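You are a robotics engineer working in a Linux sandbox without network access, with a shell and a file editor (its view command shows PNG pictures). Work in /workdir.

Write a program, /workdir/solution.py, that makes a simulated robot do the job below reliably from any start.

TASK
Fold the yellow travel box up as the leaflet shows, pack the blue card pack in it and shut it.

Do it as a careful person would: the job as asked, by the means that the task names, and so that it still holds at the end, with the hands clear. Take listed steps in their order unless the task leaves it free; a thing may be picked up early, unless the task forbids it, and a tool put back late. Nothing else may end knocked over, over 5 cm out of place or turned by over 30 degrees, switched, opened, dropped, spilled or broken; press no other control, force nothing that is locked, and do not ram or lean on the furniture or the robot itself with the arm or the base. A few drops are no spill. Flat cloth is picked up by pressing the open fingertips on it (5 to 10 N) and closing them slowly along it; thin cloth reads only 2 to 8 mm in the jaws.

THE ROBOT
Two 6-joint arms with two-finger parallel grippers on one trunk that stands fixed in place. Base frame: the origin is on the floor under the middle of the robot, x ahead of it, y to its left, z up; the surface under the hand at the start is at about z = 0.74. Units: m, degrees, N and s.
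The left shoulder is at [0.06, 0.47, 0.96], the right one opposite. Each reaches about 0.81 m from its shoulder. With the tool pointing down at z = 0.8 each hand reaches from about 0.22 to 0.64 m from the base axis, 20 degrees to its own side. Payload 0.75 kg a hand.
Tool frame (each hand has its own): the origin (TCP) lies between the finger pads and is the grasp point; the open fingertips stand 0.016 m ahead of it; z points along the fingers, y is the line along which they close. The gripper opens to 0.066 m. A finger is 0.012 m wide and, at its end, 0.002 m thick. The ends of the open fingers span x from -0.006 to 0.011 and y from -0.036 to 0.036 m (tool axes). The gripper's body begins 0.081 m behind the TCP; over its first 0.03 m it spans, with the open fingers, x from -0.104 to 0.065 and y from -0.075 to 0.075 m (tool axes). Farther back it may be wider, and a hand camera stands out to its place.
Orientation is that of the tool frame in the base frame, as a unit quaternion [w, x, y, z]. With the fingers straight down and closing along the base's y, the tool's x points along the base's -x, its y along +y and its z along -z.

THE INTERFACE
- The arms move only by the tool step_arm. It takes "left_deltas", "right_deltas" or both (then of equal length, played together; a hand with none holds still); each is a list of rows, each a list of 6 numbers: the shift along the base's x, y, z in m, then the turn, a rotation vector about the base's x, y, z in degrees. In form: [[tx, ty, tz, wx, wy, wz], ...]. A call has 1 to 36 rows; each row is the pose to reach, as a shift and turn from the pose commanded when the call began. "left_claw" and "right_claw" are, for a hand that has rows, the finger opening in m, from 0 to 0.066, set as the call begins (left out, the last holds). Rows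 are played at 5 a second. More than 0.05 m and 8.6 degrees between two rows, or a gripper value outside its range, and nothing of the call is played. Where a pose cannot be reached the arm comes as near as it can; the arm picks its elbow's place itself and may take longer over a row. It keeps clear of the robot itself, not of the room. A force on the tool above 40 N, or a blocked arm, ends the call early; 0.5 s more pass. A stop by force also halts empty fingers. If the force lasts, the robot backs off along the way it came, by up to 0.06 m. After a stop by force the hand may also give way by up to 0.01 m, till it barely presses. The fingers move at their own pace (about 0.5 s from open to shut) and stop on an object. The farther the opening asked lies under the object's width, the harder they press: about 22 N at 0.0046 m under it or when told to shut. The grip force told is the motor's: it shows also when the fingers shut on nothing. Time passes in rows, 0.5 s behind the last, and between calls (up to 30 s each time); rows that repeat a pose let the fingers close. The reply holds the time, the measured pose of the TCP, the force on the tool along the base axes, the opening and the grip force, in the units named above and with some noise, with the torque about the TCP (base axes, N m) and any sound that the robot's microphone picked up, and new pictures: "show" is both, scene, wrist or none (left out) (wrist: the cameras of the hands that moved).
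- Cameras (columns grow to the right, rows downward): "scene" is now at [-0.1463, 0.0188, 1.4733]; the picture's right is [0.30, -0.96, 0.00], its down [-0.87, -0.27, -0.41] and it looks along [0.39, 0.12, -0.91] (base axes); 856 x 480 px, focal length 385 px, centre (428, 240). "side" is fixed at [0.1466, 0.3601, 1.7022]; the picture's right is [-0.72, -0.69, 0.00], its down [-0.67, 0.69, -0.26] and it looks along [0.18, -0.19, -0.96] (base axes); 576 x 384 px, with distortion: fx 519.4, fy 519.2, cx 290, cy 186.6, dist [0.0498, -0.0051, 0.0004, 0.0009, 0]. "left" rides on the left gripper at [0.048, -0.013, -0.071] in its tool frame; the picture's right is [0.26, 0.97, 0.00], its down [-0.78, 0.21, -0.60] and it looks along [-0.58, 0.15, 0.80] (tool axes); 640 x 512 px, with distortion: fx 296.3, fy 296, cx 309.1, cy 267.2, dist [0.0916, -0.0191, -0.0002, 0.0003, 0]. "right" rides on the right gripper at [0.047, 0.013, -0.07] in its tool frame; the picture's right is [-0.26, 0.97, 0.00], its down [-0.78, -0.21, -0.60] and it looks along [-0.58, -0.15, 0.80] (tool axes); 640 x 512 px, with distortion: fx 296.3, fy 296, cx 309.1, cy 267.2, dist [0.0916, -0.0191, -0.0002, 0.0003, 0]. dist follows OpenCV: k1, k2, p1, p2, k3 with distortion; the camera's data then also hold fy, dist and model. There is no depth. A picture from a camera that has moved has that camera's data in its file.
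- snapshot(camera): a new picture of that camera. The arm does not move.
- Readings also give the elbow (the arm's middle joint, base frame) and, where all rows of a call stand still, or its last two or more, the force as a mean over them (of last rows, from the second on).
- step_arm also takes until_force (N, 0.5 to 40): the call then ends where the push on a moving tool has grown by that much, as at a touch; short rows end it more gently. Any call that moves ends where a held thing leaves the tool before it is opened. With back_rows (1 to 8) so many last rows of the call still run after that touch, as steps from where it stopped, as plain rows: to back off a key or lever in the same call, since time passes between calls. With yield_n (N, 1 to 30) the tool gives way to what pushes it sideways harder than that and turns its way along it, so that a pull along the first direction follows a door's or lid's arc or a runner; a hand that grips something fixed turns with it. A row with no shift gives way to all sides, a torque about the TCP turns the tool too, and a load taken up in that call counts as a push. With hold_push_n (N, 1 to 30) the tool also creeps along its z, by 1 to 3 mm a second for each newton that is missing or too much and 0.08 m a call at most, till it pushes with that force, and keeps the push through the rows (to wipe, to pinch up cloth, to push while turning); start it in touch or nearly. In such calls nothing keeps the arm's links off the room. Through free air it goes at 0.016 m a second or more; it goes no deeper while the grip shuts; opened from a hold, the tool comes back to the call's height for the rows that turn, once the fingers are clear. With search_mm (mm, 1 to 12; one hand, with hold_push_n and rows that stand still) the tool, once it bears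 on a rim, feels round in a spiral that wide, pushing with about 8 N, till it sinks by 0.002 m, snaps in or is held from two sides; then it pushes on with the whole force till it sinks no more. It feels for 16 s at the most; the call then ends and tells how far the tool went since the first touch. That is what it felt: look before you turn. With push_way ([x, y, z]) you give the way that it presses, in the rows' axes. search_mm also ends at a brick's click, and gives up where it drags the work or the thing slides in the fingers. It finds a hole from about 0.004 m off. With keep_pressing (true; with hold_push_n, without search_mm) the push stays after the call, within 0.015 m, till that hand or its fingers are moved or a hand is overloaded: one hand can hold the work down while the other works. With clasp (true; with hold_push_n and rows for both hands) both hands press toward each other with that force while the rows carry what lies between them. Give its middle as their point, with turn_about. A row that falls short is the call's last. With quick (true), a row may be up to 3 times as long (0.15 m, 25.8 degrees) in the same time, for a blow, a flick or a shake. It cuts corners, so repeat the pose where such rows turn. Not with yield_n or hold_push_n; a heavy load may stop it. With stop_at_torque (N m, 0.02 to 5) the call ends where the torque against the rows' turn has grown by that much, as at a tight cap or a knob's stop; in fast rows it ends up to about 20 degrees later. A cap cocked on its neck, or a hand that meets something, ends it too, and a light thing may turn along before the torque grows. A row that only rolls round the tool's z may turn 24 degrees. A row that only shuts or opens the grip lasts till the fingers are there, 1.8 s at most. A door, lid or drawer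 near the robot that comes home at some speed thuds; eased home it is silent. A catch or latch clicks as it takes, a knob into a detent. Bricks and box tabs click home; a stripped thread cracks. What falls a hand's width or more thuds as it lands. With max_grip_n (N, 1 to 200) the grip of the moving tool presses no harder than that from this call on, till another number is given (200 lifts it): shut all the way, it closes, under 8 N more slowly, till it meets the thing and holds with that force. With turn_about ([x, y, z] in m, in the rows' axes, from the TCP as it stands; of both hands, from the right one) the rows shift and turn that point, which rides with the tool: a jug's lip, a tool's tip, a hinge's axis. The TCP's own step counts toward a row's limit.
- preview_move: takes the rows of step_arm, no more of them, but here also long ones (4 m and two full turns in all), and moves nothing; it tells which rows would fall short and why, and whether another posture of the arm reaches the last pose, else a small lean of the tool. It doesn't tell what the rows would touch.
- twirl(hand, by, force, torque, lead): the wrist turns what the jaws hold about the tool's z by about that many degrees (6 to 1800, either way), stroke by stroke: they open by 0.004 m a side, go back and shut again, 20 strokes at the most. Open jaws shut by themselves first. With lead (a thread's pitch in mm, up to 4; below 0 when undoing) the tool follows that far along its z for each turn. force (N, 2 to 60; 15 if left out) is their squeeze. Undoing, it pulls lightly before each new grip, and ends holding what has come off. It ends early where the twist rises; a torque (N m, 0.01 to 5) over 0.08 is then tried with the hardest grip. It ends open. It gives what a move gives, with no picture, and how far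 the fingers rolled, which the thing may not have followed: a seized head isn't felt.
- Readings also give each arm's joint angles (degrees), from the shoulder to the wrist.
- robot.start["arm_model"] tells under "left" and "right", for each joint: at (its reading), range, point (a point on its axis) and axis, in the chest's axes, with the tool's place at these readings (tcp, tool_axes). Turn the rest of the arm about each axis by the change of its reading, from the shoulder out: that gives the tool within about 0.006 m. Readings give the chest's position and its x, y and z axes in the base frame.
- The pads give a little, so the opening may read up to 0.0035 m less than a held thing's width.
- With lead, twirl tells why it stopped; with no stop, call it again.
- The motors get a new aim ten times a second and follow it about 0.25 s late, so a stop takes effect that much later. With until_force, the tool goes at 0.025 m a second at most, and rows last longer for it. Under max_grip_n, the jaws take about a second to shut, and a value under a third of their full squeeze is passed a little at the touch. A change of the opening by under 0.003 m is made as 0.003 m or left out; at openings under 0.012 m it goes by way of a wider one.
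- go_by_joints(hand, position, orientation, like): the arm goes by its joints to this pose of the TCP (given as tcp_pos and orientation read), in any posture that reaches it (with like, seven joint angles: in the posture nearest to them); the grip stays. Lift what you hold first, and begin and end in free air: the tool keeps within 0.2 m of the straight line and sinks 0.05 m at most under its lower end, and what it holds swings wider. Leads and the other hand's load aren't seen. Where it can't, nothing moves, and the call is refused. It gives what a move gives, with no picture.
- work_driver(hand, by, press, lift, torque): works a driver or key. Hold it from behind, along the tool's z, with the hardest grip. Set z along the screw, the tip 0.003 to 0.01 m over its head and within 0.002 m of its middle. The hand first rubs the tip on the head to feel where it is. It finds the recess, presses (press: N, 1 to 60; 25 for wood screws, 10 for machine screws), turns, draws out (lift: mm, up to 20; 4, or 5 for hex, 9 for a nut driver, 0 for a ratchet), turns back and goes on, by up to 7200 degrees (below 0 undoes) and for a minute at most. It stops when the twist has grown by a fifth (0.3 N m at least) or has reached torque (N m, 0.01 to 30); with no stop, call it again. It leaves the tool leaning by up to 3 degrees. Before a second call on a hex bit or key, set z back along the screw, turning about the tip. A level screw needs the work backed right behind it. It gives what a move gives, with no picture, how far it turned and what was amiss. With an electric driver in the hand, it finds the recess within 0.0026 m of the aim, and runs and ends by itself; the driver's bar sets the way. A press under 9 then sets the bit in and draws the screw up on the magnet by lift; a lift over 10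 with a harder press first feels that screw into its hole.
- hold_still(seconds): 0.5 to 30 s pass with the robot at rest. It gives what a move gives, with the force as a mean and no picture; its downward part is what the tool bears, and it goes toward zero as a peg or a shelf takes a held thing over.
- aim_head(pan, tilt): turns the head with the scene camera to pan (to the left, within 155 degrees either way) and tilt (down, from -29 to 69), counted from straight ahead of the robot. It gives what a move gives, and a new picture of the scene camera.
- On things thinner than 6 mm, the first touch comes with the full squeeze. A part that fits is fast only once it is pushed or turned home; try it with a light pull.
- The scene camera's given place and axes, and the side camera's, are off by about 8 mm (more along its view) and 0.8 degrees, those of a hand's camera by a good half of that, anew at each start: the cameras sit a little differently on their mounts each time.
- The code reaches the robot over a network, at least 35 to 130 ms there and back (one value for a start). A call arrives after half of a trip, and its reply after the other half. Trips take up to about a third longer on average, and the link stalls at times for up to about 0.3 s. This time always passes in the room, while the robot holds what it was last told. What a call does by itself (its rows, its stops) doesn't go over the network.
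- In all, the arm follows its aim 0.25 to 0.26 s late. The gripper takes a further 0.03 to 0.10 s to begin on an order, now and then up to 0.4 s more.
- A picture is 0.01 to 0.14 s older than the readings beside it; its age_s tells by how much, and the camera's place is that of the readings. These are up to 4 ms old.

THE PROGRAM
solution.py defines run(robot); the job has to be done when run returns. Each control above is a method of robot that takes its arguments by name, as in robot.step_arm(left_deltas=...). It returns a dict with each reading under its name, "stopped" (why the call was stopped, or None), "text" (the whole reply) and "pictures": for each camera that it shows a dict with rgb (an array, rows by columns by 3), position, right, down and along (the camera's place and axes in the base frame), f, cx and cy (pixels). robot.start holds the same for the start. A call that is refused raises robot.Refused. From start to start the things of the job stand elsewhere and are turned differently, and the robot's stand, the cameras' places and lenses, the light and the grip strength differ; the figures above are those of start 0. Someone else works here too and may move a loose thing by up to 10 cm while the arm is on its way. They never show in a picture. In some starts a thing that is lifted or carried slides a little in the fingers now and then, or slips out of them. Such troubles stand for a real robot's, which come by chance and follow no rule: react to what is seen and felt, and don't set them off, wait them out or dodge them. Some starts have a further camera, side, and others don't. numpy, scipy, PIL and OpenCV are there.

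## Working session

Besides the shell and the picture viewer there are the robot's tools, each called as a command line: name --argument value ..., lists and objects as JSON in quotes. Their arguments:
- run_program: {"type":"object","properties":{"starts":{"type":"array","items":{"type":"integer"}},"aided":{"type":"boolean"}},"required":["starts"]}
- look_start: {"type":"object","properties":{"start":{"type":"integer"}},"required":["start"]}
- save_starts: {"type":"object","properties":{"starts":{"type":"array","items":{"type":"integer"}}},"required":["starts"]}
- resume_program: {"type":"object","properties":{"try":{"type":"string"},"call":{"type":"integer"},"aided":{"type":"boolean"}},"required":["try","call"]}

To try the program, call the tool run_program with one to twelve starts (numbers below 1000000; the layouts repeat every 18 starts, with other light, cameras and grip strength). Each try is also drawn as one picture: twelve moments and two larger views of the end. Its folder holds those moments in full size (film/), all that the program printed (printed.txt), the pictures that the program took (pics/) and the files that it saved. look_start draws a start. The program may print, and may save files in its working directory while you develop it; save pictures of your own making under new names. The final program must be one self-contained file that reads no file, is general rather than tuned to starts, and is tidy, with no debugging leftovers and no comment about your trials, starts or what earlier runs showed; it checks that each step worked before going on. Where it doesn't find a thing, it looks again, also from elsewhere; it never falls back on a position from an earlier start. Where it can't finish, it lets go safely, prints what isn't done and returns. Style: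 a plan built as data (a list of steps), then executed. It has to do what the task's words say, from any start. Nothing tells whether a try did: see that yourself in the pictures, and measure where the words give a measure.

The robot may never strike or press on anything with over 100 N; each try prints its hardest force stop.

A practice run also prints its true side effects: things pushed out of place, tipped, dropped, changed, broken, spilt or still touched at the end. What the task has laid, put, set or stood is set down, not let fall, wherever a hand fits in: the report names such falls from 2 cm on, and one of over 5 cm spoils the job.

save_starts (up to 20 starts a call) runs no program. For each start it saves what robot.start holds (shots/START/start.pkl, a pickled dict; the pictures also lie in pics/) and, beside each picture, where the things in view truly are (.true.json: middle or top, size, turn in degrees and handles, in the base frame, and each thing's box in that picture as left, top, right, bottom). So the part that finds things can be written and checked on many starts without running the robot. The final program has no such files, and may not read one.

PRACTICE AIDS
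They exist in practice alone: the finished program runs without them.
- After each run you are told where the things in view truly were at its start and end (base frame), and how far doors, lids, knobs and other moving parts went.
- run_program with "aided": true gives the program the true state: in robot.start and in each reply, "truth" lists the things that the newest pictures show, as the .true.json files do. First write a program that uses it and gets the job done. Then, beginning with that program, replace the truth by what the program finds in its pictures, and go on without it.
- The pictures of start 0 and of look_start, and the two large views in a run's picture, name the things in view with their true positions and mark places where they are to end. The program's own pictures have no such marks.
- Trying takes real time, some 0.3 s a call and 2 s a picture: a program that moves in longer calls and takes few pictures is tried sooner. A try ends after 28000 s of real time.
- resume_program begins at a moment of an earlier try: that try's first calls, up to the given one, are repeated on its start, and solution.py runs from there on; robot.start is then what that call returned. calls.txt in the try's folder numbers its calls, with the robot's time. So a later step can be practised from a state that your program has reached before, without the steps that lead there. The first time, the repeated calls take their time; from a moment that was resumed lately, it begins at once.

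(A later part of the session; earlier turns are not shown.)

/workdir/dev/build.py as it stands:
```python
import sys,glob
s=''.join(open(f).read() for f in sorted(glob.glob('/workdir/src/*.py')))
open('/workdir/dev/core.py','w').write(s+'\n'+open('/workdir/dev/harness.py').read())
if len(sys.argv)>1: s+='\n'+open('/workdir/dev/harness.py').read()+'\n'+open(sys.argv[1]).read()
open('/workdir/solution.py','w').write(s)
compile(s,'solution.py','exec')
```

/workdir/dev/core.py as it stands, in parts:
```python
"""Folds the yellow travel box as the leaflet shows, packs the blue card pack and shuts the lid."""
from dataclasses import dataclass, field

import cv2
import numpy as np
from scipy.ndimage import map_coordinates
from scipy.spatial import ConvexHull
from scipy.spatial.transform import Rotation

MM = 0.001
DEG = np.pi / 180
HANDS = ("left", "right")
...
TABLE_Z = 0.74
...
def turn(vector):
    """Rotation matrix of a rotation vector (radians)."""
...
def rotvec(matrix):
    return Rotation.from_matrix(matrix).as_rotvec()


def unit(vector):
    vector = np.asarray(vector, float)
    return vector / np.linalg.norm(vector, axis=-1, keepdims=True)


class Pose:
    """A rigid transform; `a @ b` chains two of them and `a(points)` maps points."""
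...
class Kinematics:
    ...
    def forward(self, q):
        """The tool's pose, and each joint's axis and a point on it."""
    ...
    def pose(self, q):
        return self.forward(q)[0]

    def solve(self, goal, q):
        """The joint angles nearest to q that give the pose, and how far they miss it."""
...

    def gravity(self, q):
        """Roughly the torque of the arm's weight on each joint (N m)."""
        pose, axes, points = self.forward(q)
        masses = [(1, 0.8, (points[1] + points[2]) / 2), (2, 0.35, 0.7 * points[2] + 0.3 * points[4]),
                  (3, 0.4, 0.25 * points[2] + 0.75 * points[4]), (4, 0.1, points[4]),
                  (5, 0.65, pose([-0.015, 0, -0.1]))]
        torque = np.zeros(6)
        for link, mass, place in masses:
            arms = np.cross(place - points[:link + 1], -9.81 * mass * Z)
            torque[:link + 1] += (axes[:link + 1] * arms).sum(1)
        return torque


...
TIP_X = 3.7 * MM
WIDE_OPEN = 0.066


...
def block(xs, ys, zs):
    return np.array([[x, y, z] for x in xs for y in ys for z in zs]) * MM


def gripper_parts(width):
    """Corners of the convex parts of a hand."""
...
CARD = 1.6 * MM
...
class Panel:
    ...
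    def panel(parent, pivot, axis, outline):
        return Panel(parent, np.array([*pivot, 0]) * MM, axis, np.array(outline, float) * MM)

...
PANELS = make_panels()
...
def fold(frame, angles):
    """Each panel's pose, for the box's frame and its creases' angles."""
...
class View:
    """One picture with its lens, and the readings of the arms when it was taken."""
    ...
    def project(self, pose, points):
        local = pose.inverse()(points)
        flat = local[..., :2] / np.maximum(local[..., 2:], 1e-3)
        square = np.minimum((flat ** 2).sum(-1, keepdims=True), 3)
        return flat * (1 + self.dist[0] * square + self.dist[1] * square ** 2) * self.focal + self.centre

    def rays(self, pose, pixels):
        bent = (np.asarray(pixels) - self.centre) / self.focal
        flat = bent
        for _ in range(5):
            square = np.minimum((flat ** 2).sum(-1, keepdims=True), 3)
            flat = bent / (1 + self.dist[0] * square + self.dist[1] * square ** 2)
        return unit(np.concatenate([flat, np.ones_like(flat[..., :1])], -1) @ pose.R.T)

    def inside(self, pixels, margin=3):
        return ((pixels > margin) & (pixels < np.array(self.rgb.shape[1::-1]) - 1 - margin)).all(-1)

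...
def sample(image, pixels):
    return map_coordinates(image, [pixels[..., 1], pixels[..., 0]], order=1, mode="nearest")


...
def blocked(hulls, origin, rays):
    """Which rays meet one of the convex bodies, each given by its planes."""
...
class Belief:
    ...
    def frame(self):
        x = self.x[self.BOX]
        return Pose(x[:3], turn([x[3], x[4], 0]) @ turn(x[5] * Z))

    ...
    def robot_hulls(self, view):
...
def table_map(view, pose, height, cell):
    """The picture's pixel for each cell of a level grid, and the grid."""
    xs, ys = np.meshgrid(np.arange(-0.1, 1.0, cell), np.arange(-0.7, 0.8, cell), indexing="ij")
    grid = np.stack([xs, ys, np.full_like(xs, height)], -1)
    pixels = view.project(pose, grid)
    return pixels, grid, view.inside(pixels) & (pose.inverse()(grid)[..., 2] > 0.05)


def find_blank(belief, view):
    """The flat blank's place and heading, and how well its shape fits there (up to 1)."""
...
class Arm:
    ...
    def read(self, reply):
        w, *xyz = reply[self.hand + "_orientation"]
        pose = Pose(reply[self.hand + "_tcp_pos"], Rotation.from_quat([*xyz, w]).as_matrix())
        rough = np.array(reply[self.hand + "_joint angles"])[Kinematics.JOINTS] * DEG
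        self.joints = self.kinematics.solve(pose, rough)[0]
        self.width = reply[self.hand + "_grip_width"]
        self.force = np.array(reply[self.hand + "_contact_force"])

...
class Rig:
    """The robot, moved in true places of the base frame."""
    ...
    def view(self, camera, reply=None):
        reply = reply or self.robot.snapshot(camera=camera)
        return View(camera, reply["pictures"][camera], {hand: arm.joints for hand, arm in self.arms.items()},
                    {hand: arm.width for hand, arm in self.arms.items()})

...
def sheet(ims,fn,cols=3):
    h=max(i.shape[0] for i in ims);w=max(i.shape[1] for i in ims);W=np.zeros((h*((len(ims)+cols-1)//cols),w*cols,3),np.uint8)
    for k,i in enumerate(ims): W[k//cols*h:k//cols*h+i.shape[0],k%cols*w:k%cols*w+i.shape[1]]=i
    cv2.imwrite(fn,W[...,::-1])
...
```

View /workdir/pics/t.png

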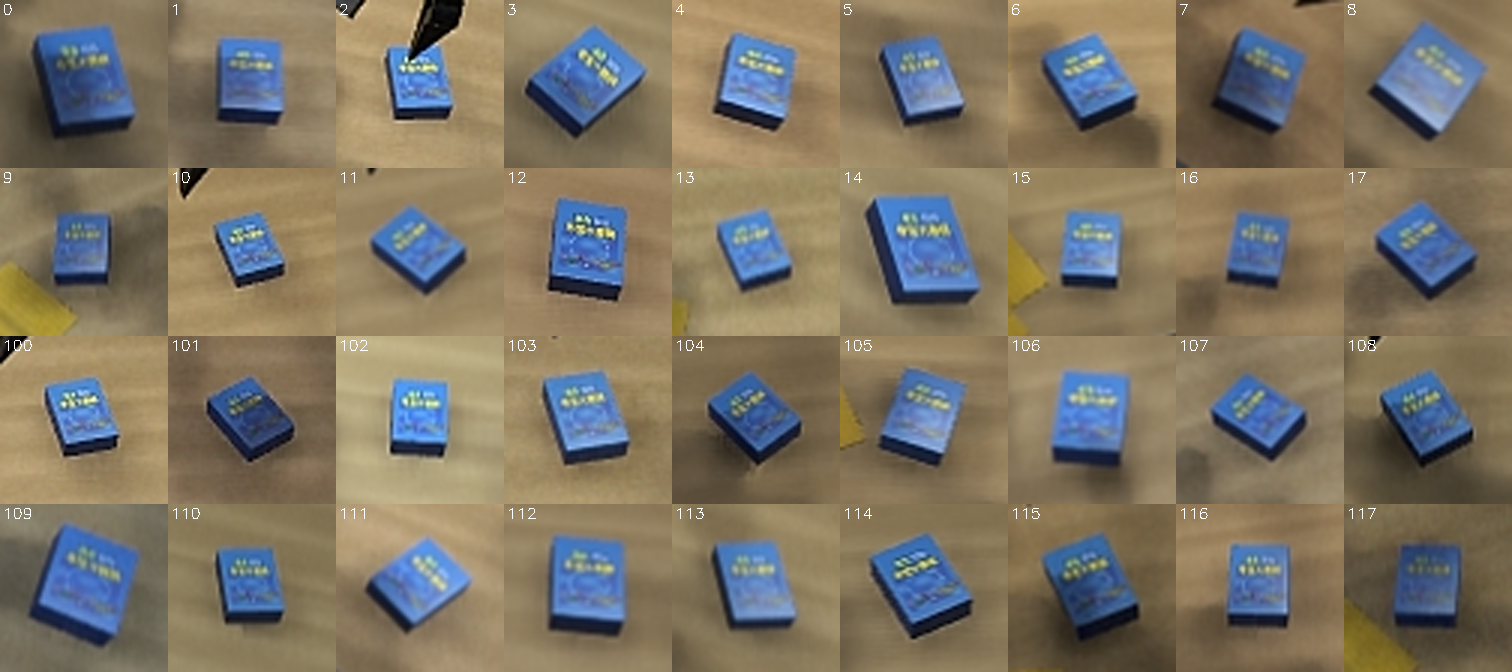

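```bash
cd /workdir && cat > dev/t4.py <<'E'
import sys,json;sys.path.insert(0,'dev')
from core import *
ims=[]
for n in range(18):
    s=pickle.load(open(f'shots/{n}/start.pkl','rb'));v=View('scene',s['pictures']['scene'],None,None)
    px,grid,seen=table_map(v,v.stated,TABLE_Z,.004)
    im=cv2.remap(v.rgb,px[...,0].astype(np.float32),px[...,1].astype(np.float32),cv2.INTER_LINEAR)
    for x in(.2,.5,.6): im[int((x+.1)/.004),::4]=(255,0,0)
    im[::4,int(.7/.004)]=(255,0,0)
    im=im[45:255,50:330][::-1,::-1].copy();cv2.putText(im,str(n),(2,14),0,.5,(255,255,255));ims.append(im)
sheet(ims,'pics/t.png',6)
E
python3 dev/t4.py
```

```text
(no output)
```

View /workdir/pics/t.png

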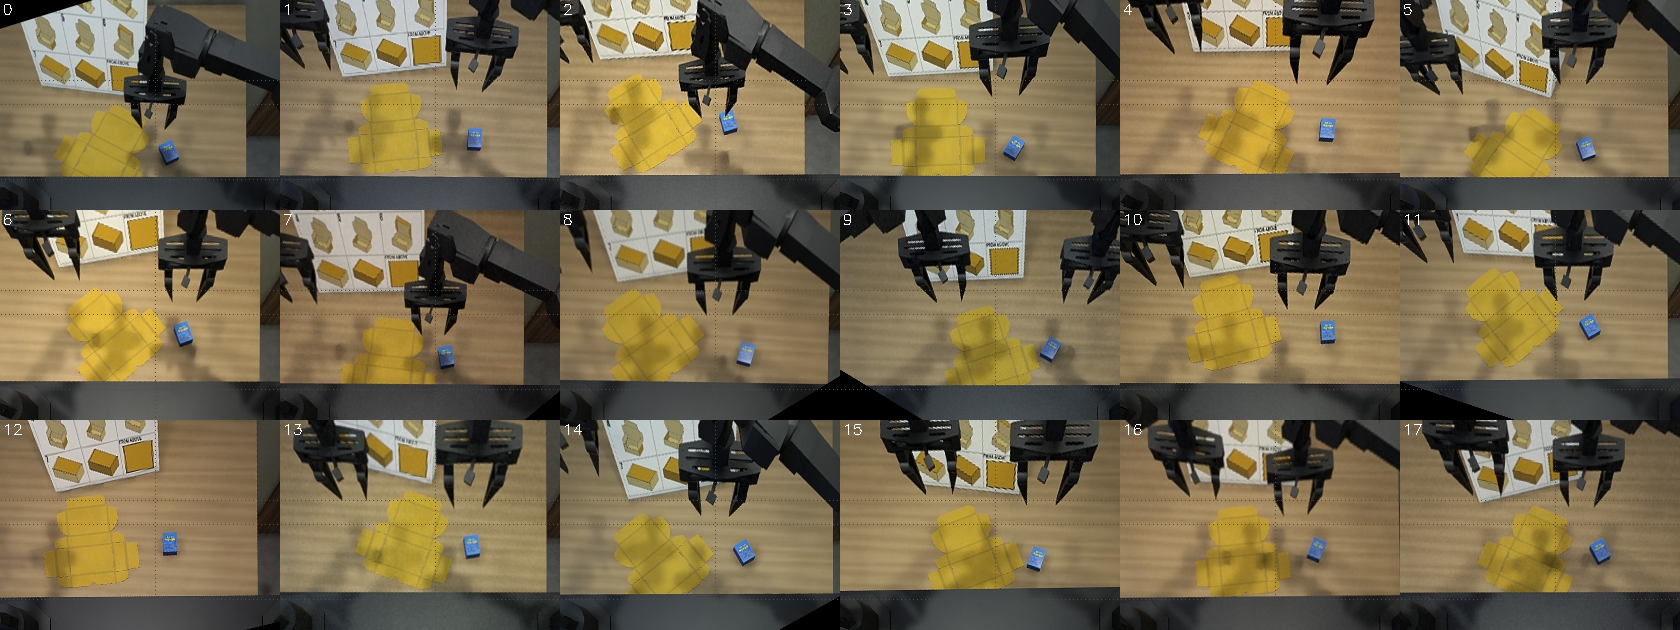

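```bash
cd /workdir && python3 - <<'E'
import re
s=open('src/10_geometry.py').read()
s=s.replace('''from dataclasses import dataclass, field

import cv2''','''from dataclasses import dataclass
from functools import lru_cache
from itertools import product

import cv2''').replace('''from scipy.spatial import ConvexHull
''','''from scipy.optimize import minimize
from scipy.spatial import ConvexHull, cKDTree
''')
s=s.replace('''    def gravity(self, q):''','''    def posture(self, goal):
        """The joint angles for a pose with the elbow up and the wrist bent down, and how far they miss it."""
        q = np.array([0, 20, 80, 0, 80, 0]) * DEG
        ahead, wanted = (point - self.points[0] for point in (self.pose(q).p, goal(-WRIST * Z)))
        q[0] = np.arctan2(np.cross(ahead, wanted) @ self.axes[0], ahead[:2] @ wanted[:2])
        tool, axes, _ = self.forward(q)
        upright = Pose(goal(-WRIST * Z) + WRIST * tool.R[:, 2], tool.R)
        q = self.solve(upright, q)[0]
        tool, axes, _ = self.forward(q)
        forearm, along = axes[3] * np.sign(axes[3] @ wanted), goal.R[:, 2]
        pitch_axis = np.cross(forearm, along) * np.sign(np.cross(forearm, tool.R[:, 2]) @ axes[4])
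        q[3] += np.arctan2(np.cross(axes[4], pitch_axis) @ axes[3], axes[4] @ pitch_axis)
        q[4] = np.arccos(np.clip(forearm @ along, -1, 1))
        tool, axes, _ = self.forward(q)
        q[5] += np.arctan2(np.cross(tool.R[:, 0], goal.R[:, 0]) @ axes[5], tool.R[:, 0] @ goal.R[:, 0])
        return self.solve(goal, q)

    def ease(self, q):
        """How far the joints are from their limits, from a straight wrist and from a stretched elbow."""
        return min((self.range[:, 1] - q).min(), (q - self.range[:, 0]).min(), q[4] - 10 * DEG, q[2] - 20 * DEG)

    def gravity(self, q):''')
s=s.replace('''WIDE_OPEN = 0.066
''','''WRIST = 206 * MM
WIDE_OPEN = 0.066
''')
open('src/10_geometry.py','w').write(s)
E
cat > src/35_things.py <<'E'


PACK = block((-37, 37), (-27, 27), (0, 24))


def find_pack(belief, view):
    """The pose of the pack's underside on the table, and how well its shape fits there (up to 1)."""
    camera = belief.camera(view)[0]
    blue = cv2.morphologyEx(np.uint8((view.blue > 0.16) & (view.bright > 25)), cv2.MORPH_OPEN, np.ones((2, 2)))
    count, labels, stats, middles = cv2.connectedComponentsWithStats(blue)
    best = (0, None)
    for k in 1 + np.argsort(-stats[1:, cv2.CC_STAT_AREA])[:4]:
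        ray = view.rays(camera, middles[k])
        place = camera.p + ray * (TABLE_Z + 0.02 - camera.p[2]) / min(ray[2], -0.1)
        size = 0.07 * view.focal[0] / np.linalg.norm(place - camera.p)
        if stats[k, cv2.CC_STAT_AREA] < 0.15 * size ** 2 or not 0.1 < place[0] < 0.8 or abs(place[1]) > 0.6:
            continue
        zoom = 60 / size
        pixels = middles[k] + np.stack(np.meshgrid(*[np.arange(-80, 80) / zoom] * 2), -1)
        tone = sample(view.blue, pixels)
        evidence = np.clip((tone - np.median(tone) - 0.2) / 0.1, -1, 1)
        cv2.fillConvexPoly(evidence, cv2.convexHull(np.int32(
            (np.argwhere(labels == k)[:, ::-1] - pixels[0, 0]) * zoom)), 1)
        evidence *= view.inside(pixels) & ~blocked(belief.robot_hulls(view), camera.p, view.rays(camera, pixels))
        outside = np.maximum(evidence, 0).sum()

        def misfit(x):
            corners = view.project(camera, Pose([*x[:2], TABLE_Z], turn(x[2] * 20 * Z))(PACK))
            outline = cv2.convexHull(np.int32(16 * (corners - pixels[0, 0]) * zoom))
            shape = cv2.fillConvexPoly(np.zeros((160, 160), np.uint8), outline, 255, cv2.LINE_AA, 4)
            return -(shape * evidence).sum() / 255 / max(outside, 0.7 * shape.sum() / 255)

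        for yaw in np.arange(-60, 91, 30) * DEG:
            first = np.array([*place[:2], yaw / 20])
            fit = minimize(misfit, first, method="Nelder-Mead", options={
                "initial_simplex": first + np.vstack([np.zeros(3), 6 * MM * np.eye(3)]), "xatol": 1e-4})
            if -fit.fun > best[0]:
                best = (-fit.fun, Pose([*fit.x[:2], TABLE_Z], turn(np.arctan(np.tan(fit.x[2] * 20)) * Z)))
    return best


def find_leaflet(belief, view):
    """Points along the foot of the white leaflet that stands beyond the blank."""
    pixels, grid, seen = table_map(view, belief.camera(view)[0], TABLE_Z, 4 * MM)
    blue, bright, yellow = (sample(image, pixels) for image in (view.blue, view.bright, view.yellow))
    table = seen & (yellow < 0.3) & (np.linalg.norm(grid - belief.frame()([0.1, 0, 0]), axis=-1) < 0.2)
    tone, light = np.median(blue[table]), np.median(bright[table])
    white = seen & (np.abs(blue - tone - 0.25) < 0.14) & (bright > 0.85 * light)
    white &= grid[..., 0] > belief.frame().p[0] + 0.15
    count, labels = cv2.connectedComponents(cv2.morphologyEx(np.uint8(white), cv2.MORPH_OPEN, np.ones((2, 2))))
    white &= (np.bincount(labels.ravel()) > 150)[labels] & (labels > 0)
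    columns = np.flatnonzero(white.any(0))
    return grid[white.argmax(0)[columns], columns]
E
cat > src/38_room.py <<'E'


# ---------------------------------------------------------------- keeping clear
# Bodies are clouds of points on their surfaces.

SPACING = 9 * MM
AMPLE = 25 * MM


def surface(corners):
    """Points all over a convex body."""
    points = []
    for a, b, c in corners[ConvexHull(corners).simplices]:
        count = int(np.linalg.norm([b - a, c - a, c - b], axis=1).max() / (0.7 * SPACING)) + 1
        i, j = np.triu_indices(count + 1)
        points.append(a + (np.outer(j - i, b - a) + np.outer(i, c - a)) / count)
    points = np.vstack(points)
    return np.vstack([corners, points[np.unique(np.round(points / SPACING), axis=0, return_index=True)[1]]])


@lru_cache
def gripper_cloud(width, tips=True):
    cloud = np.vstack([surface(part) for part in gripper_parts(width)])
    return cloud if tips else cloud[cloud[:, 2] < -25 * MM]


def arm_cloud(kinematics, q, width, tips=True):
    """The hand and the forearm."""
    tool, axes, points = kinematics.forward(q)
    along = unit(points[4] - points[3])
    ring = np.array([turn(k * 30 * DEG * along) @ axes[4] for k in range(12)]) * 36 * MM
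    forearm = points[4] + np.arange(-0.25, 0.04, 0.014)[:, None, None] * along + ring
    return np.vstack([tool(gripper_cloud(round(width, 2), tips)), forearm.reshape(-1, 3)])


PANEL_CLOUDS = {name: surface(np.vstack([np.c_[panel.outline, np.full(len(panel.outline), height)]
                                         for height in (-CARD / 2, CARD / 2)])) for name, panel in PANELS.items()}
ROBOT_PLATE = surface(block((130, 172), (-450, 450), (812, 836)))


def box_cloud(frame, angles):
    """Those parts of the box that stand off the table."""
    cloud = np.vstack([pose(PANEL_CLOUDS[name]) for name, pose in fold(frame, angles).items()])
    return cloud[cloud[:, 2] > frame.p[2] + 8 * MM]


class Room:
    """Things to keep clear of, the table included."""

    def __init__(self, *clouds):
        self.tree = cKDTree(np.vstack(clouds))

    def clearance(self, cloud):
        return min(self.tree.query(cloud, distance_upper_bound=AMPLE)[0].min(), AMPLE,
                   cloud[:, 2].min() - TABLE_Z + 5 * MM)
E
python3 dev/build.py && cat > dev/t5.py <<'E'
import sys,json;sys.path.insert(0,'dev')
from core import *
ims=[]
for n in list(range(18))+list(range(100,118)):
    s=pickle.load(open(f'shots/{n}/start.pkl','rb'))
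    class R: start=s
    g=Rig(R);b=g.belief;v=g.view('scene',s)
    d=json.load(open(f'shots/{n}/pics/000_scene.true.json'));d=d if isinstance(d,list) else d['things'];T={t['name']:t for t in d}
    sc,x,y,yaw=find_blank(b,v);b.place(x,y,yaw,.02,.03);t=time.time()
    q,p=find_pack(b,v);t=time.time()-t;e=(p.p-T['blue card pack']['centre'])[:2]*1e3
    L=find_leaflet(b,v)
    print(n,'%.2f'%q,e,(b.frame().p-T['yellow travel box']['centre'])[:2]*1e3,'%.1f'%(rotvec(p.R)[2]/DEG-T['blue card pack']['yaw']-90),'%.1fs'%t,len(L),L[:,0].min().round(3) if len(L) else None)
    px,grid,seen=table_map(v,v.stated,TABLE_Z,.004)
    im=cv2.remap(v.rgb,px[...,0].astype(np.float32),px[...,1].astype(np.float32),cv2.INTER_LINEAR)
    for l in L: im[int((l[0]+.1)/.004+.5),int((l[1]+.7)/.004+.5)]=(255,0,0)
    ims.append(im[125:255,80:330][::-1,::-1].copy())
sheet(ims,'pics/t.png',6)
k=g.arms['left'].kinematics;rng=np.random.default_rng(0)
for h in HANDS:
  k=g.arms[h].kinematics;bad=0;t=time.time()
  for i in range(200):
    q=np.array([rng.uniform(0,80),rng.uniform(0,50),rng.uniform(50,120),rng.uniform(-150,150),rng.uniform(15,110),rng.uniform(-170,170)])*DEG
    q2,m=k.posture(k.pose(q));bad+=np.abs(q2-q).max()>.01
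  print(h,bad,(time.time()-t)/200)
E
python3 dev/t5.py
```

```text
0 0.96 [-14.27  -8.17] [-16.  -8.] -0.8 0.2s 126 0.544
1 0.96 [-13.44   0.74] [-12.  -5.] -0.5 0.2s 137 0.616
2 0.99 [ 1.87 -2.14] [-3. -7.] -0.4 0.2s 132 0.684
3 0.98 [-7.94  0.36] [-8. -3.] 0.0 0.2s 138 0.616
4 0.98 [  6.98 -28.96] [  2. -26.] 0.6 0.2s 116 0.716
5 0.98 [-8.14  4.21] [-8.  8.] -1.2 0.1s 131 0.532
6 0.98 [ 12.67 -10.93] [11. -9.] -0.6 0.2s 114 0.696
7 0.97 [-1.86  0.74] [-1.  0.] -0.2 0.2s 142 0.592
8 0.97 [11.71  6.69] [24. 17.] 0.8 0.2s 119 0.636
9 0.97 [-5.28  0.82] [-5. -4.] -0.4 0.3s 101 0.644
10 0.97 [ 2.51 -2.47] [ 2. -4.] -1.2 0.1s 134 0.652
11 0.98 [22.65  3.46] [18.  0.] -0.3 0.1s 107 0.736
12 0.97 [-4.15 -0.93] [-7. -1.] 1.2 0.1s 138 0.636
13 0.98 [7.87 8.7 ] [4. 8.] 0.1 0.2s 105 0.668
14 0.99 [ 6.03 -8.48] [ 6. -2.] -0.2 0.1s 103 0.608
15 0.96 [22.65  0.  ] [17. -5.] -0.4 0.2s 109 0.628
16 0.96 [-8.46  3.23] [-11.  -1.] -0.1 0.2s 97 0.664
17 0.99 [ 7.27 -1.32] [7. 0.] -0.2 0.2s 112 0.592
100 0.95 [4.77 2.51] [ 2. -4.] -1.0 0.2s 114 0.648
101 0.98 [ -9.68 -11.7 ] [-10. -16.] -1.8 0.2s 128 0.696
102 0.97 [6.54 8.12] [ 5. 11.] 2.8 0.2s 113 0.648
103 0.95 [6.99 2.07] [ 4. -4.] -0.5 0.2s 110 0.668
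104 0.97 [20.8  -4.15] [18.  2.] 0.3 0.2s 120 0.616
105 0.97 [ 6.65 -4.71] [ 5. -5.] 0.9 0.1s 108 0.616
106 0.97 [-7.79 -0.54] [-11.  -5.] -1.1 0.2s 112 0.66
107 0.98 [11.86 14.7 ] [19. 20.] -1.2 0.1s 120 0.616
108 0.96 [ 7.86 15.75] [ 8. 12.] -0.3 0.2s 140 0.572Traceback (most recent call last):
  File "/workdir/dev/t5.py", line 10, in <module>
    q,p=find_pack(b,v);t=time.time()-t;e=(p.p-T['blue card pack']['centre'])[:2]*1e3
                                          ^^^
AttributeError: 'NoneType' object has no attribute 'p'
```

View /workdir/pics/t.png

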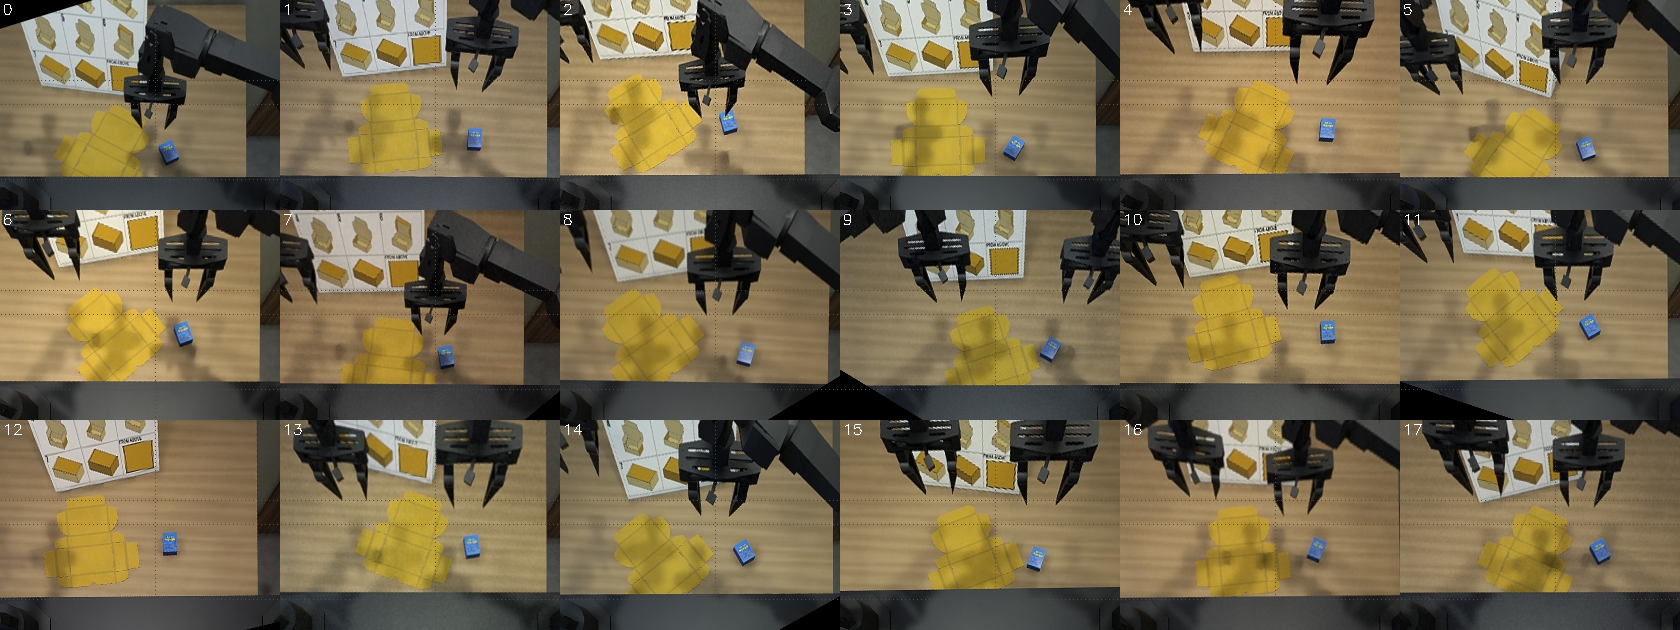

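```bash
cd /workdir && python3 - <<'E'
import sys,json;sys.path.insert(0,'dev')
from core import *
for n in (109,101,8,102,117):
    s=pickle.load(open(f'shots/{n}/start.pkl','rb'));v=View('scene',s['pictures']['scene'],None,None)
    d=json.load(open(f'shots/{n}/pics/000_scene.true.json'));d=d if isinstance(d,list) else d['things'];T={t['name']:t for t in d}
    b=T['blue card pack']['box'];c=v.blue[b[1]+5:b[3]-5,b[0]+5:b[2]-5]
    print(n,np.percentile(c,[10,30,50,90]),np.percentile(v.blue[b[1]-25:b[3]+25,b[0]-25:b[2]+25],[10,50]),np.percentile(v.blue[v.bright>25],[50,75,90,99]))
E
python3 - <<'E'
s=open('/workdir/src/35_things.py').read()
s=s.replace('''    blue = cv2.morphologyEx(np.uint8((view.blue > 0.16) & (view.bright > 25)), cv2.MORPH_OPEN, np.ones((2, 2)))
''','''    lit = view.bright > 25
    blue = np.uint8(lit & (view.blue > np.clip(np.percentile(view.blue[lit], 70) + 0.15, 0.16, 0.32)))
    blue = cv2.morphologyEx(blue, cv2.MORPH_OPEN, np.ones((2, 2)))
''').replace("[:4]:","[:6]:")
open('/workdir/src/35_things.py','w').write(s)
E
python3 dev/build.py && python3 dev/t5.py | tail -12
```

```text
109 [0.09 0.32 0.37 0.47] [-0.13 -0.11] [0.09 0.13 0.16 0.31]
101 [0.03 0.26 0.31 0.42] [-0.22 -0.21] [0.01 0.03 0.05 0.09]
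8 [-0.17  0.08  0.16  0.29] [-0.23 -0.21] [-0.03  0.01  0.04  0.18]
102 [0.08 0.34 0.41 0.48] [-0.18 -0.17] [0.05 0.07 0.09 0.16]
117 [0.09 0.2  0.25 0.34] [-0.5  -0.21] [0.02 0.05 0.08 0.17]
108 0.96 [ 7.77 15.56] [ 8. 12.] -0.4 0.1s 140 0.572
109 0.99 [16.33 -7.55] [12. -2.] 0.6 0.1s 137 0.644
110 0.98 [13.58 22.14] [ 9. 25.] 0.4 0.1s 136 0.704
111 0.97 [  7.07 -11.43] [  8. -12.] -0.6 0.1s 123 0.636
112 0.97 [-4.53 -0.76] [2. 6.] 0.3 0.1s 117 0.712
113 0.99 [  1.71 -13.7 ] [  0. -12.] -0.1 0.1s 136 0.584
114 0.94 [-9.24 16.6 ] [-9. 15.] -1.4 0.1s 122 0.664
115 0.97 [-0.86 12.24] [-1. 12.] 0.7 0.1s 143 0.588
116 0.97 [9.27 3.13] [12.  9.] 0.2 0.1s 125 0.62
117 0.98 [ 9.54 -7.83] [ 7. -8.] -1.5 0.4s 108 0.652
left 0 0.002169196605682373
right 0 0.002113291025161743
```

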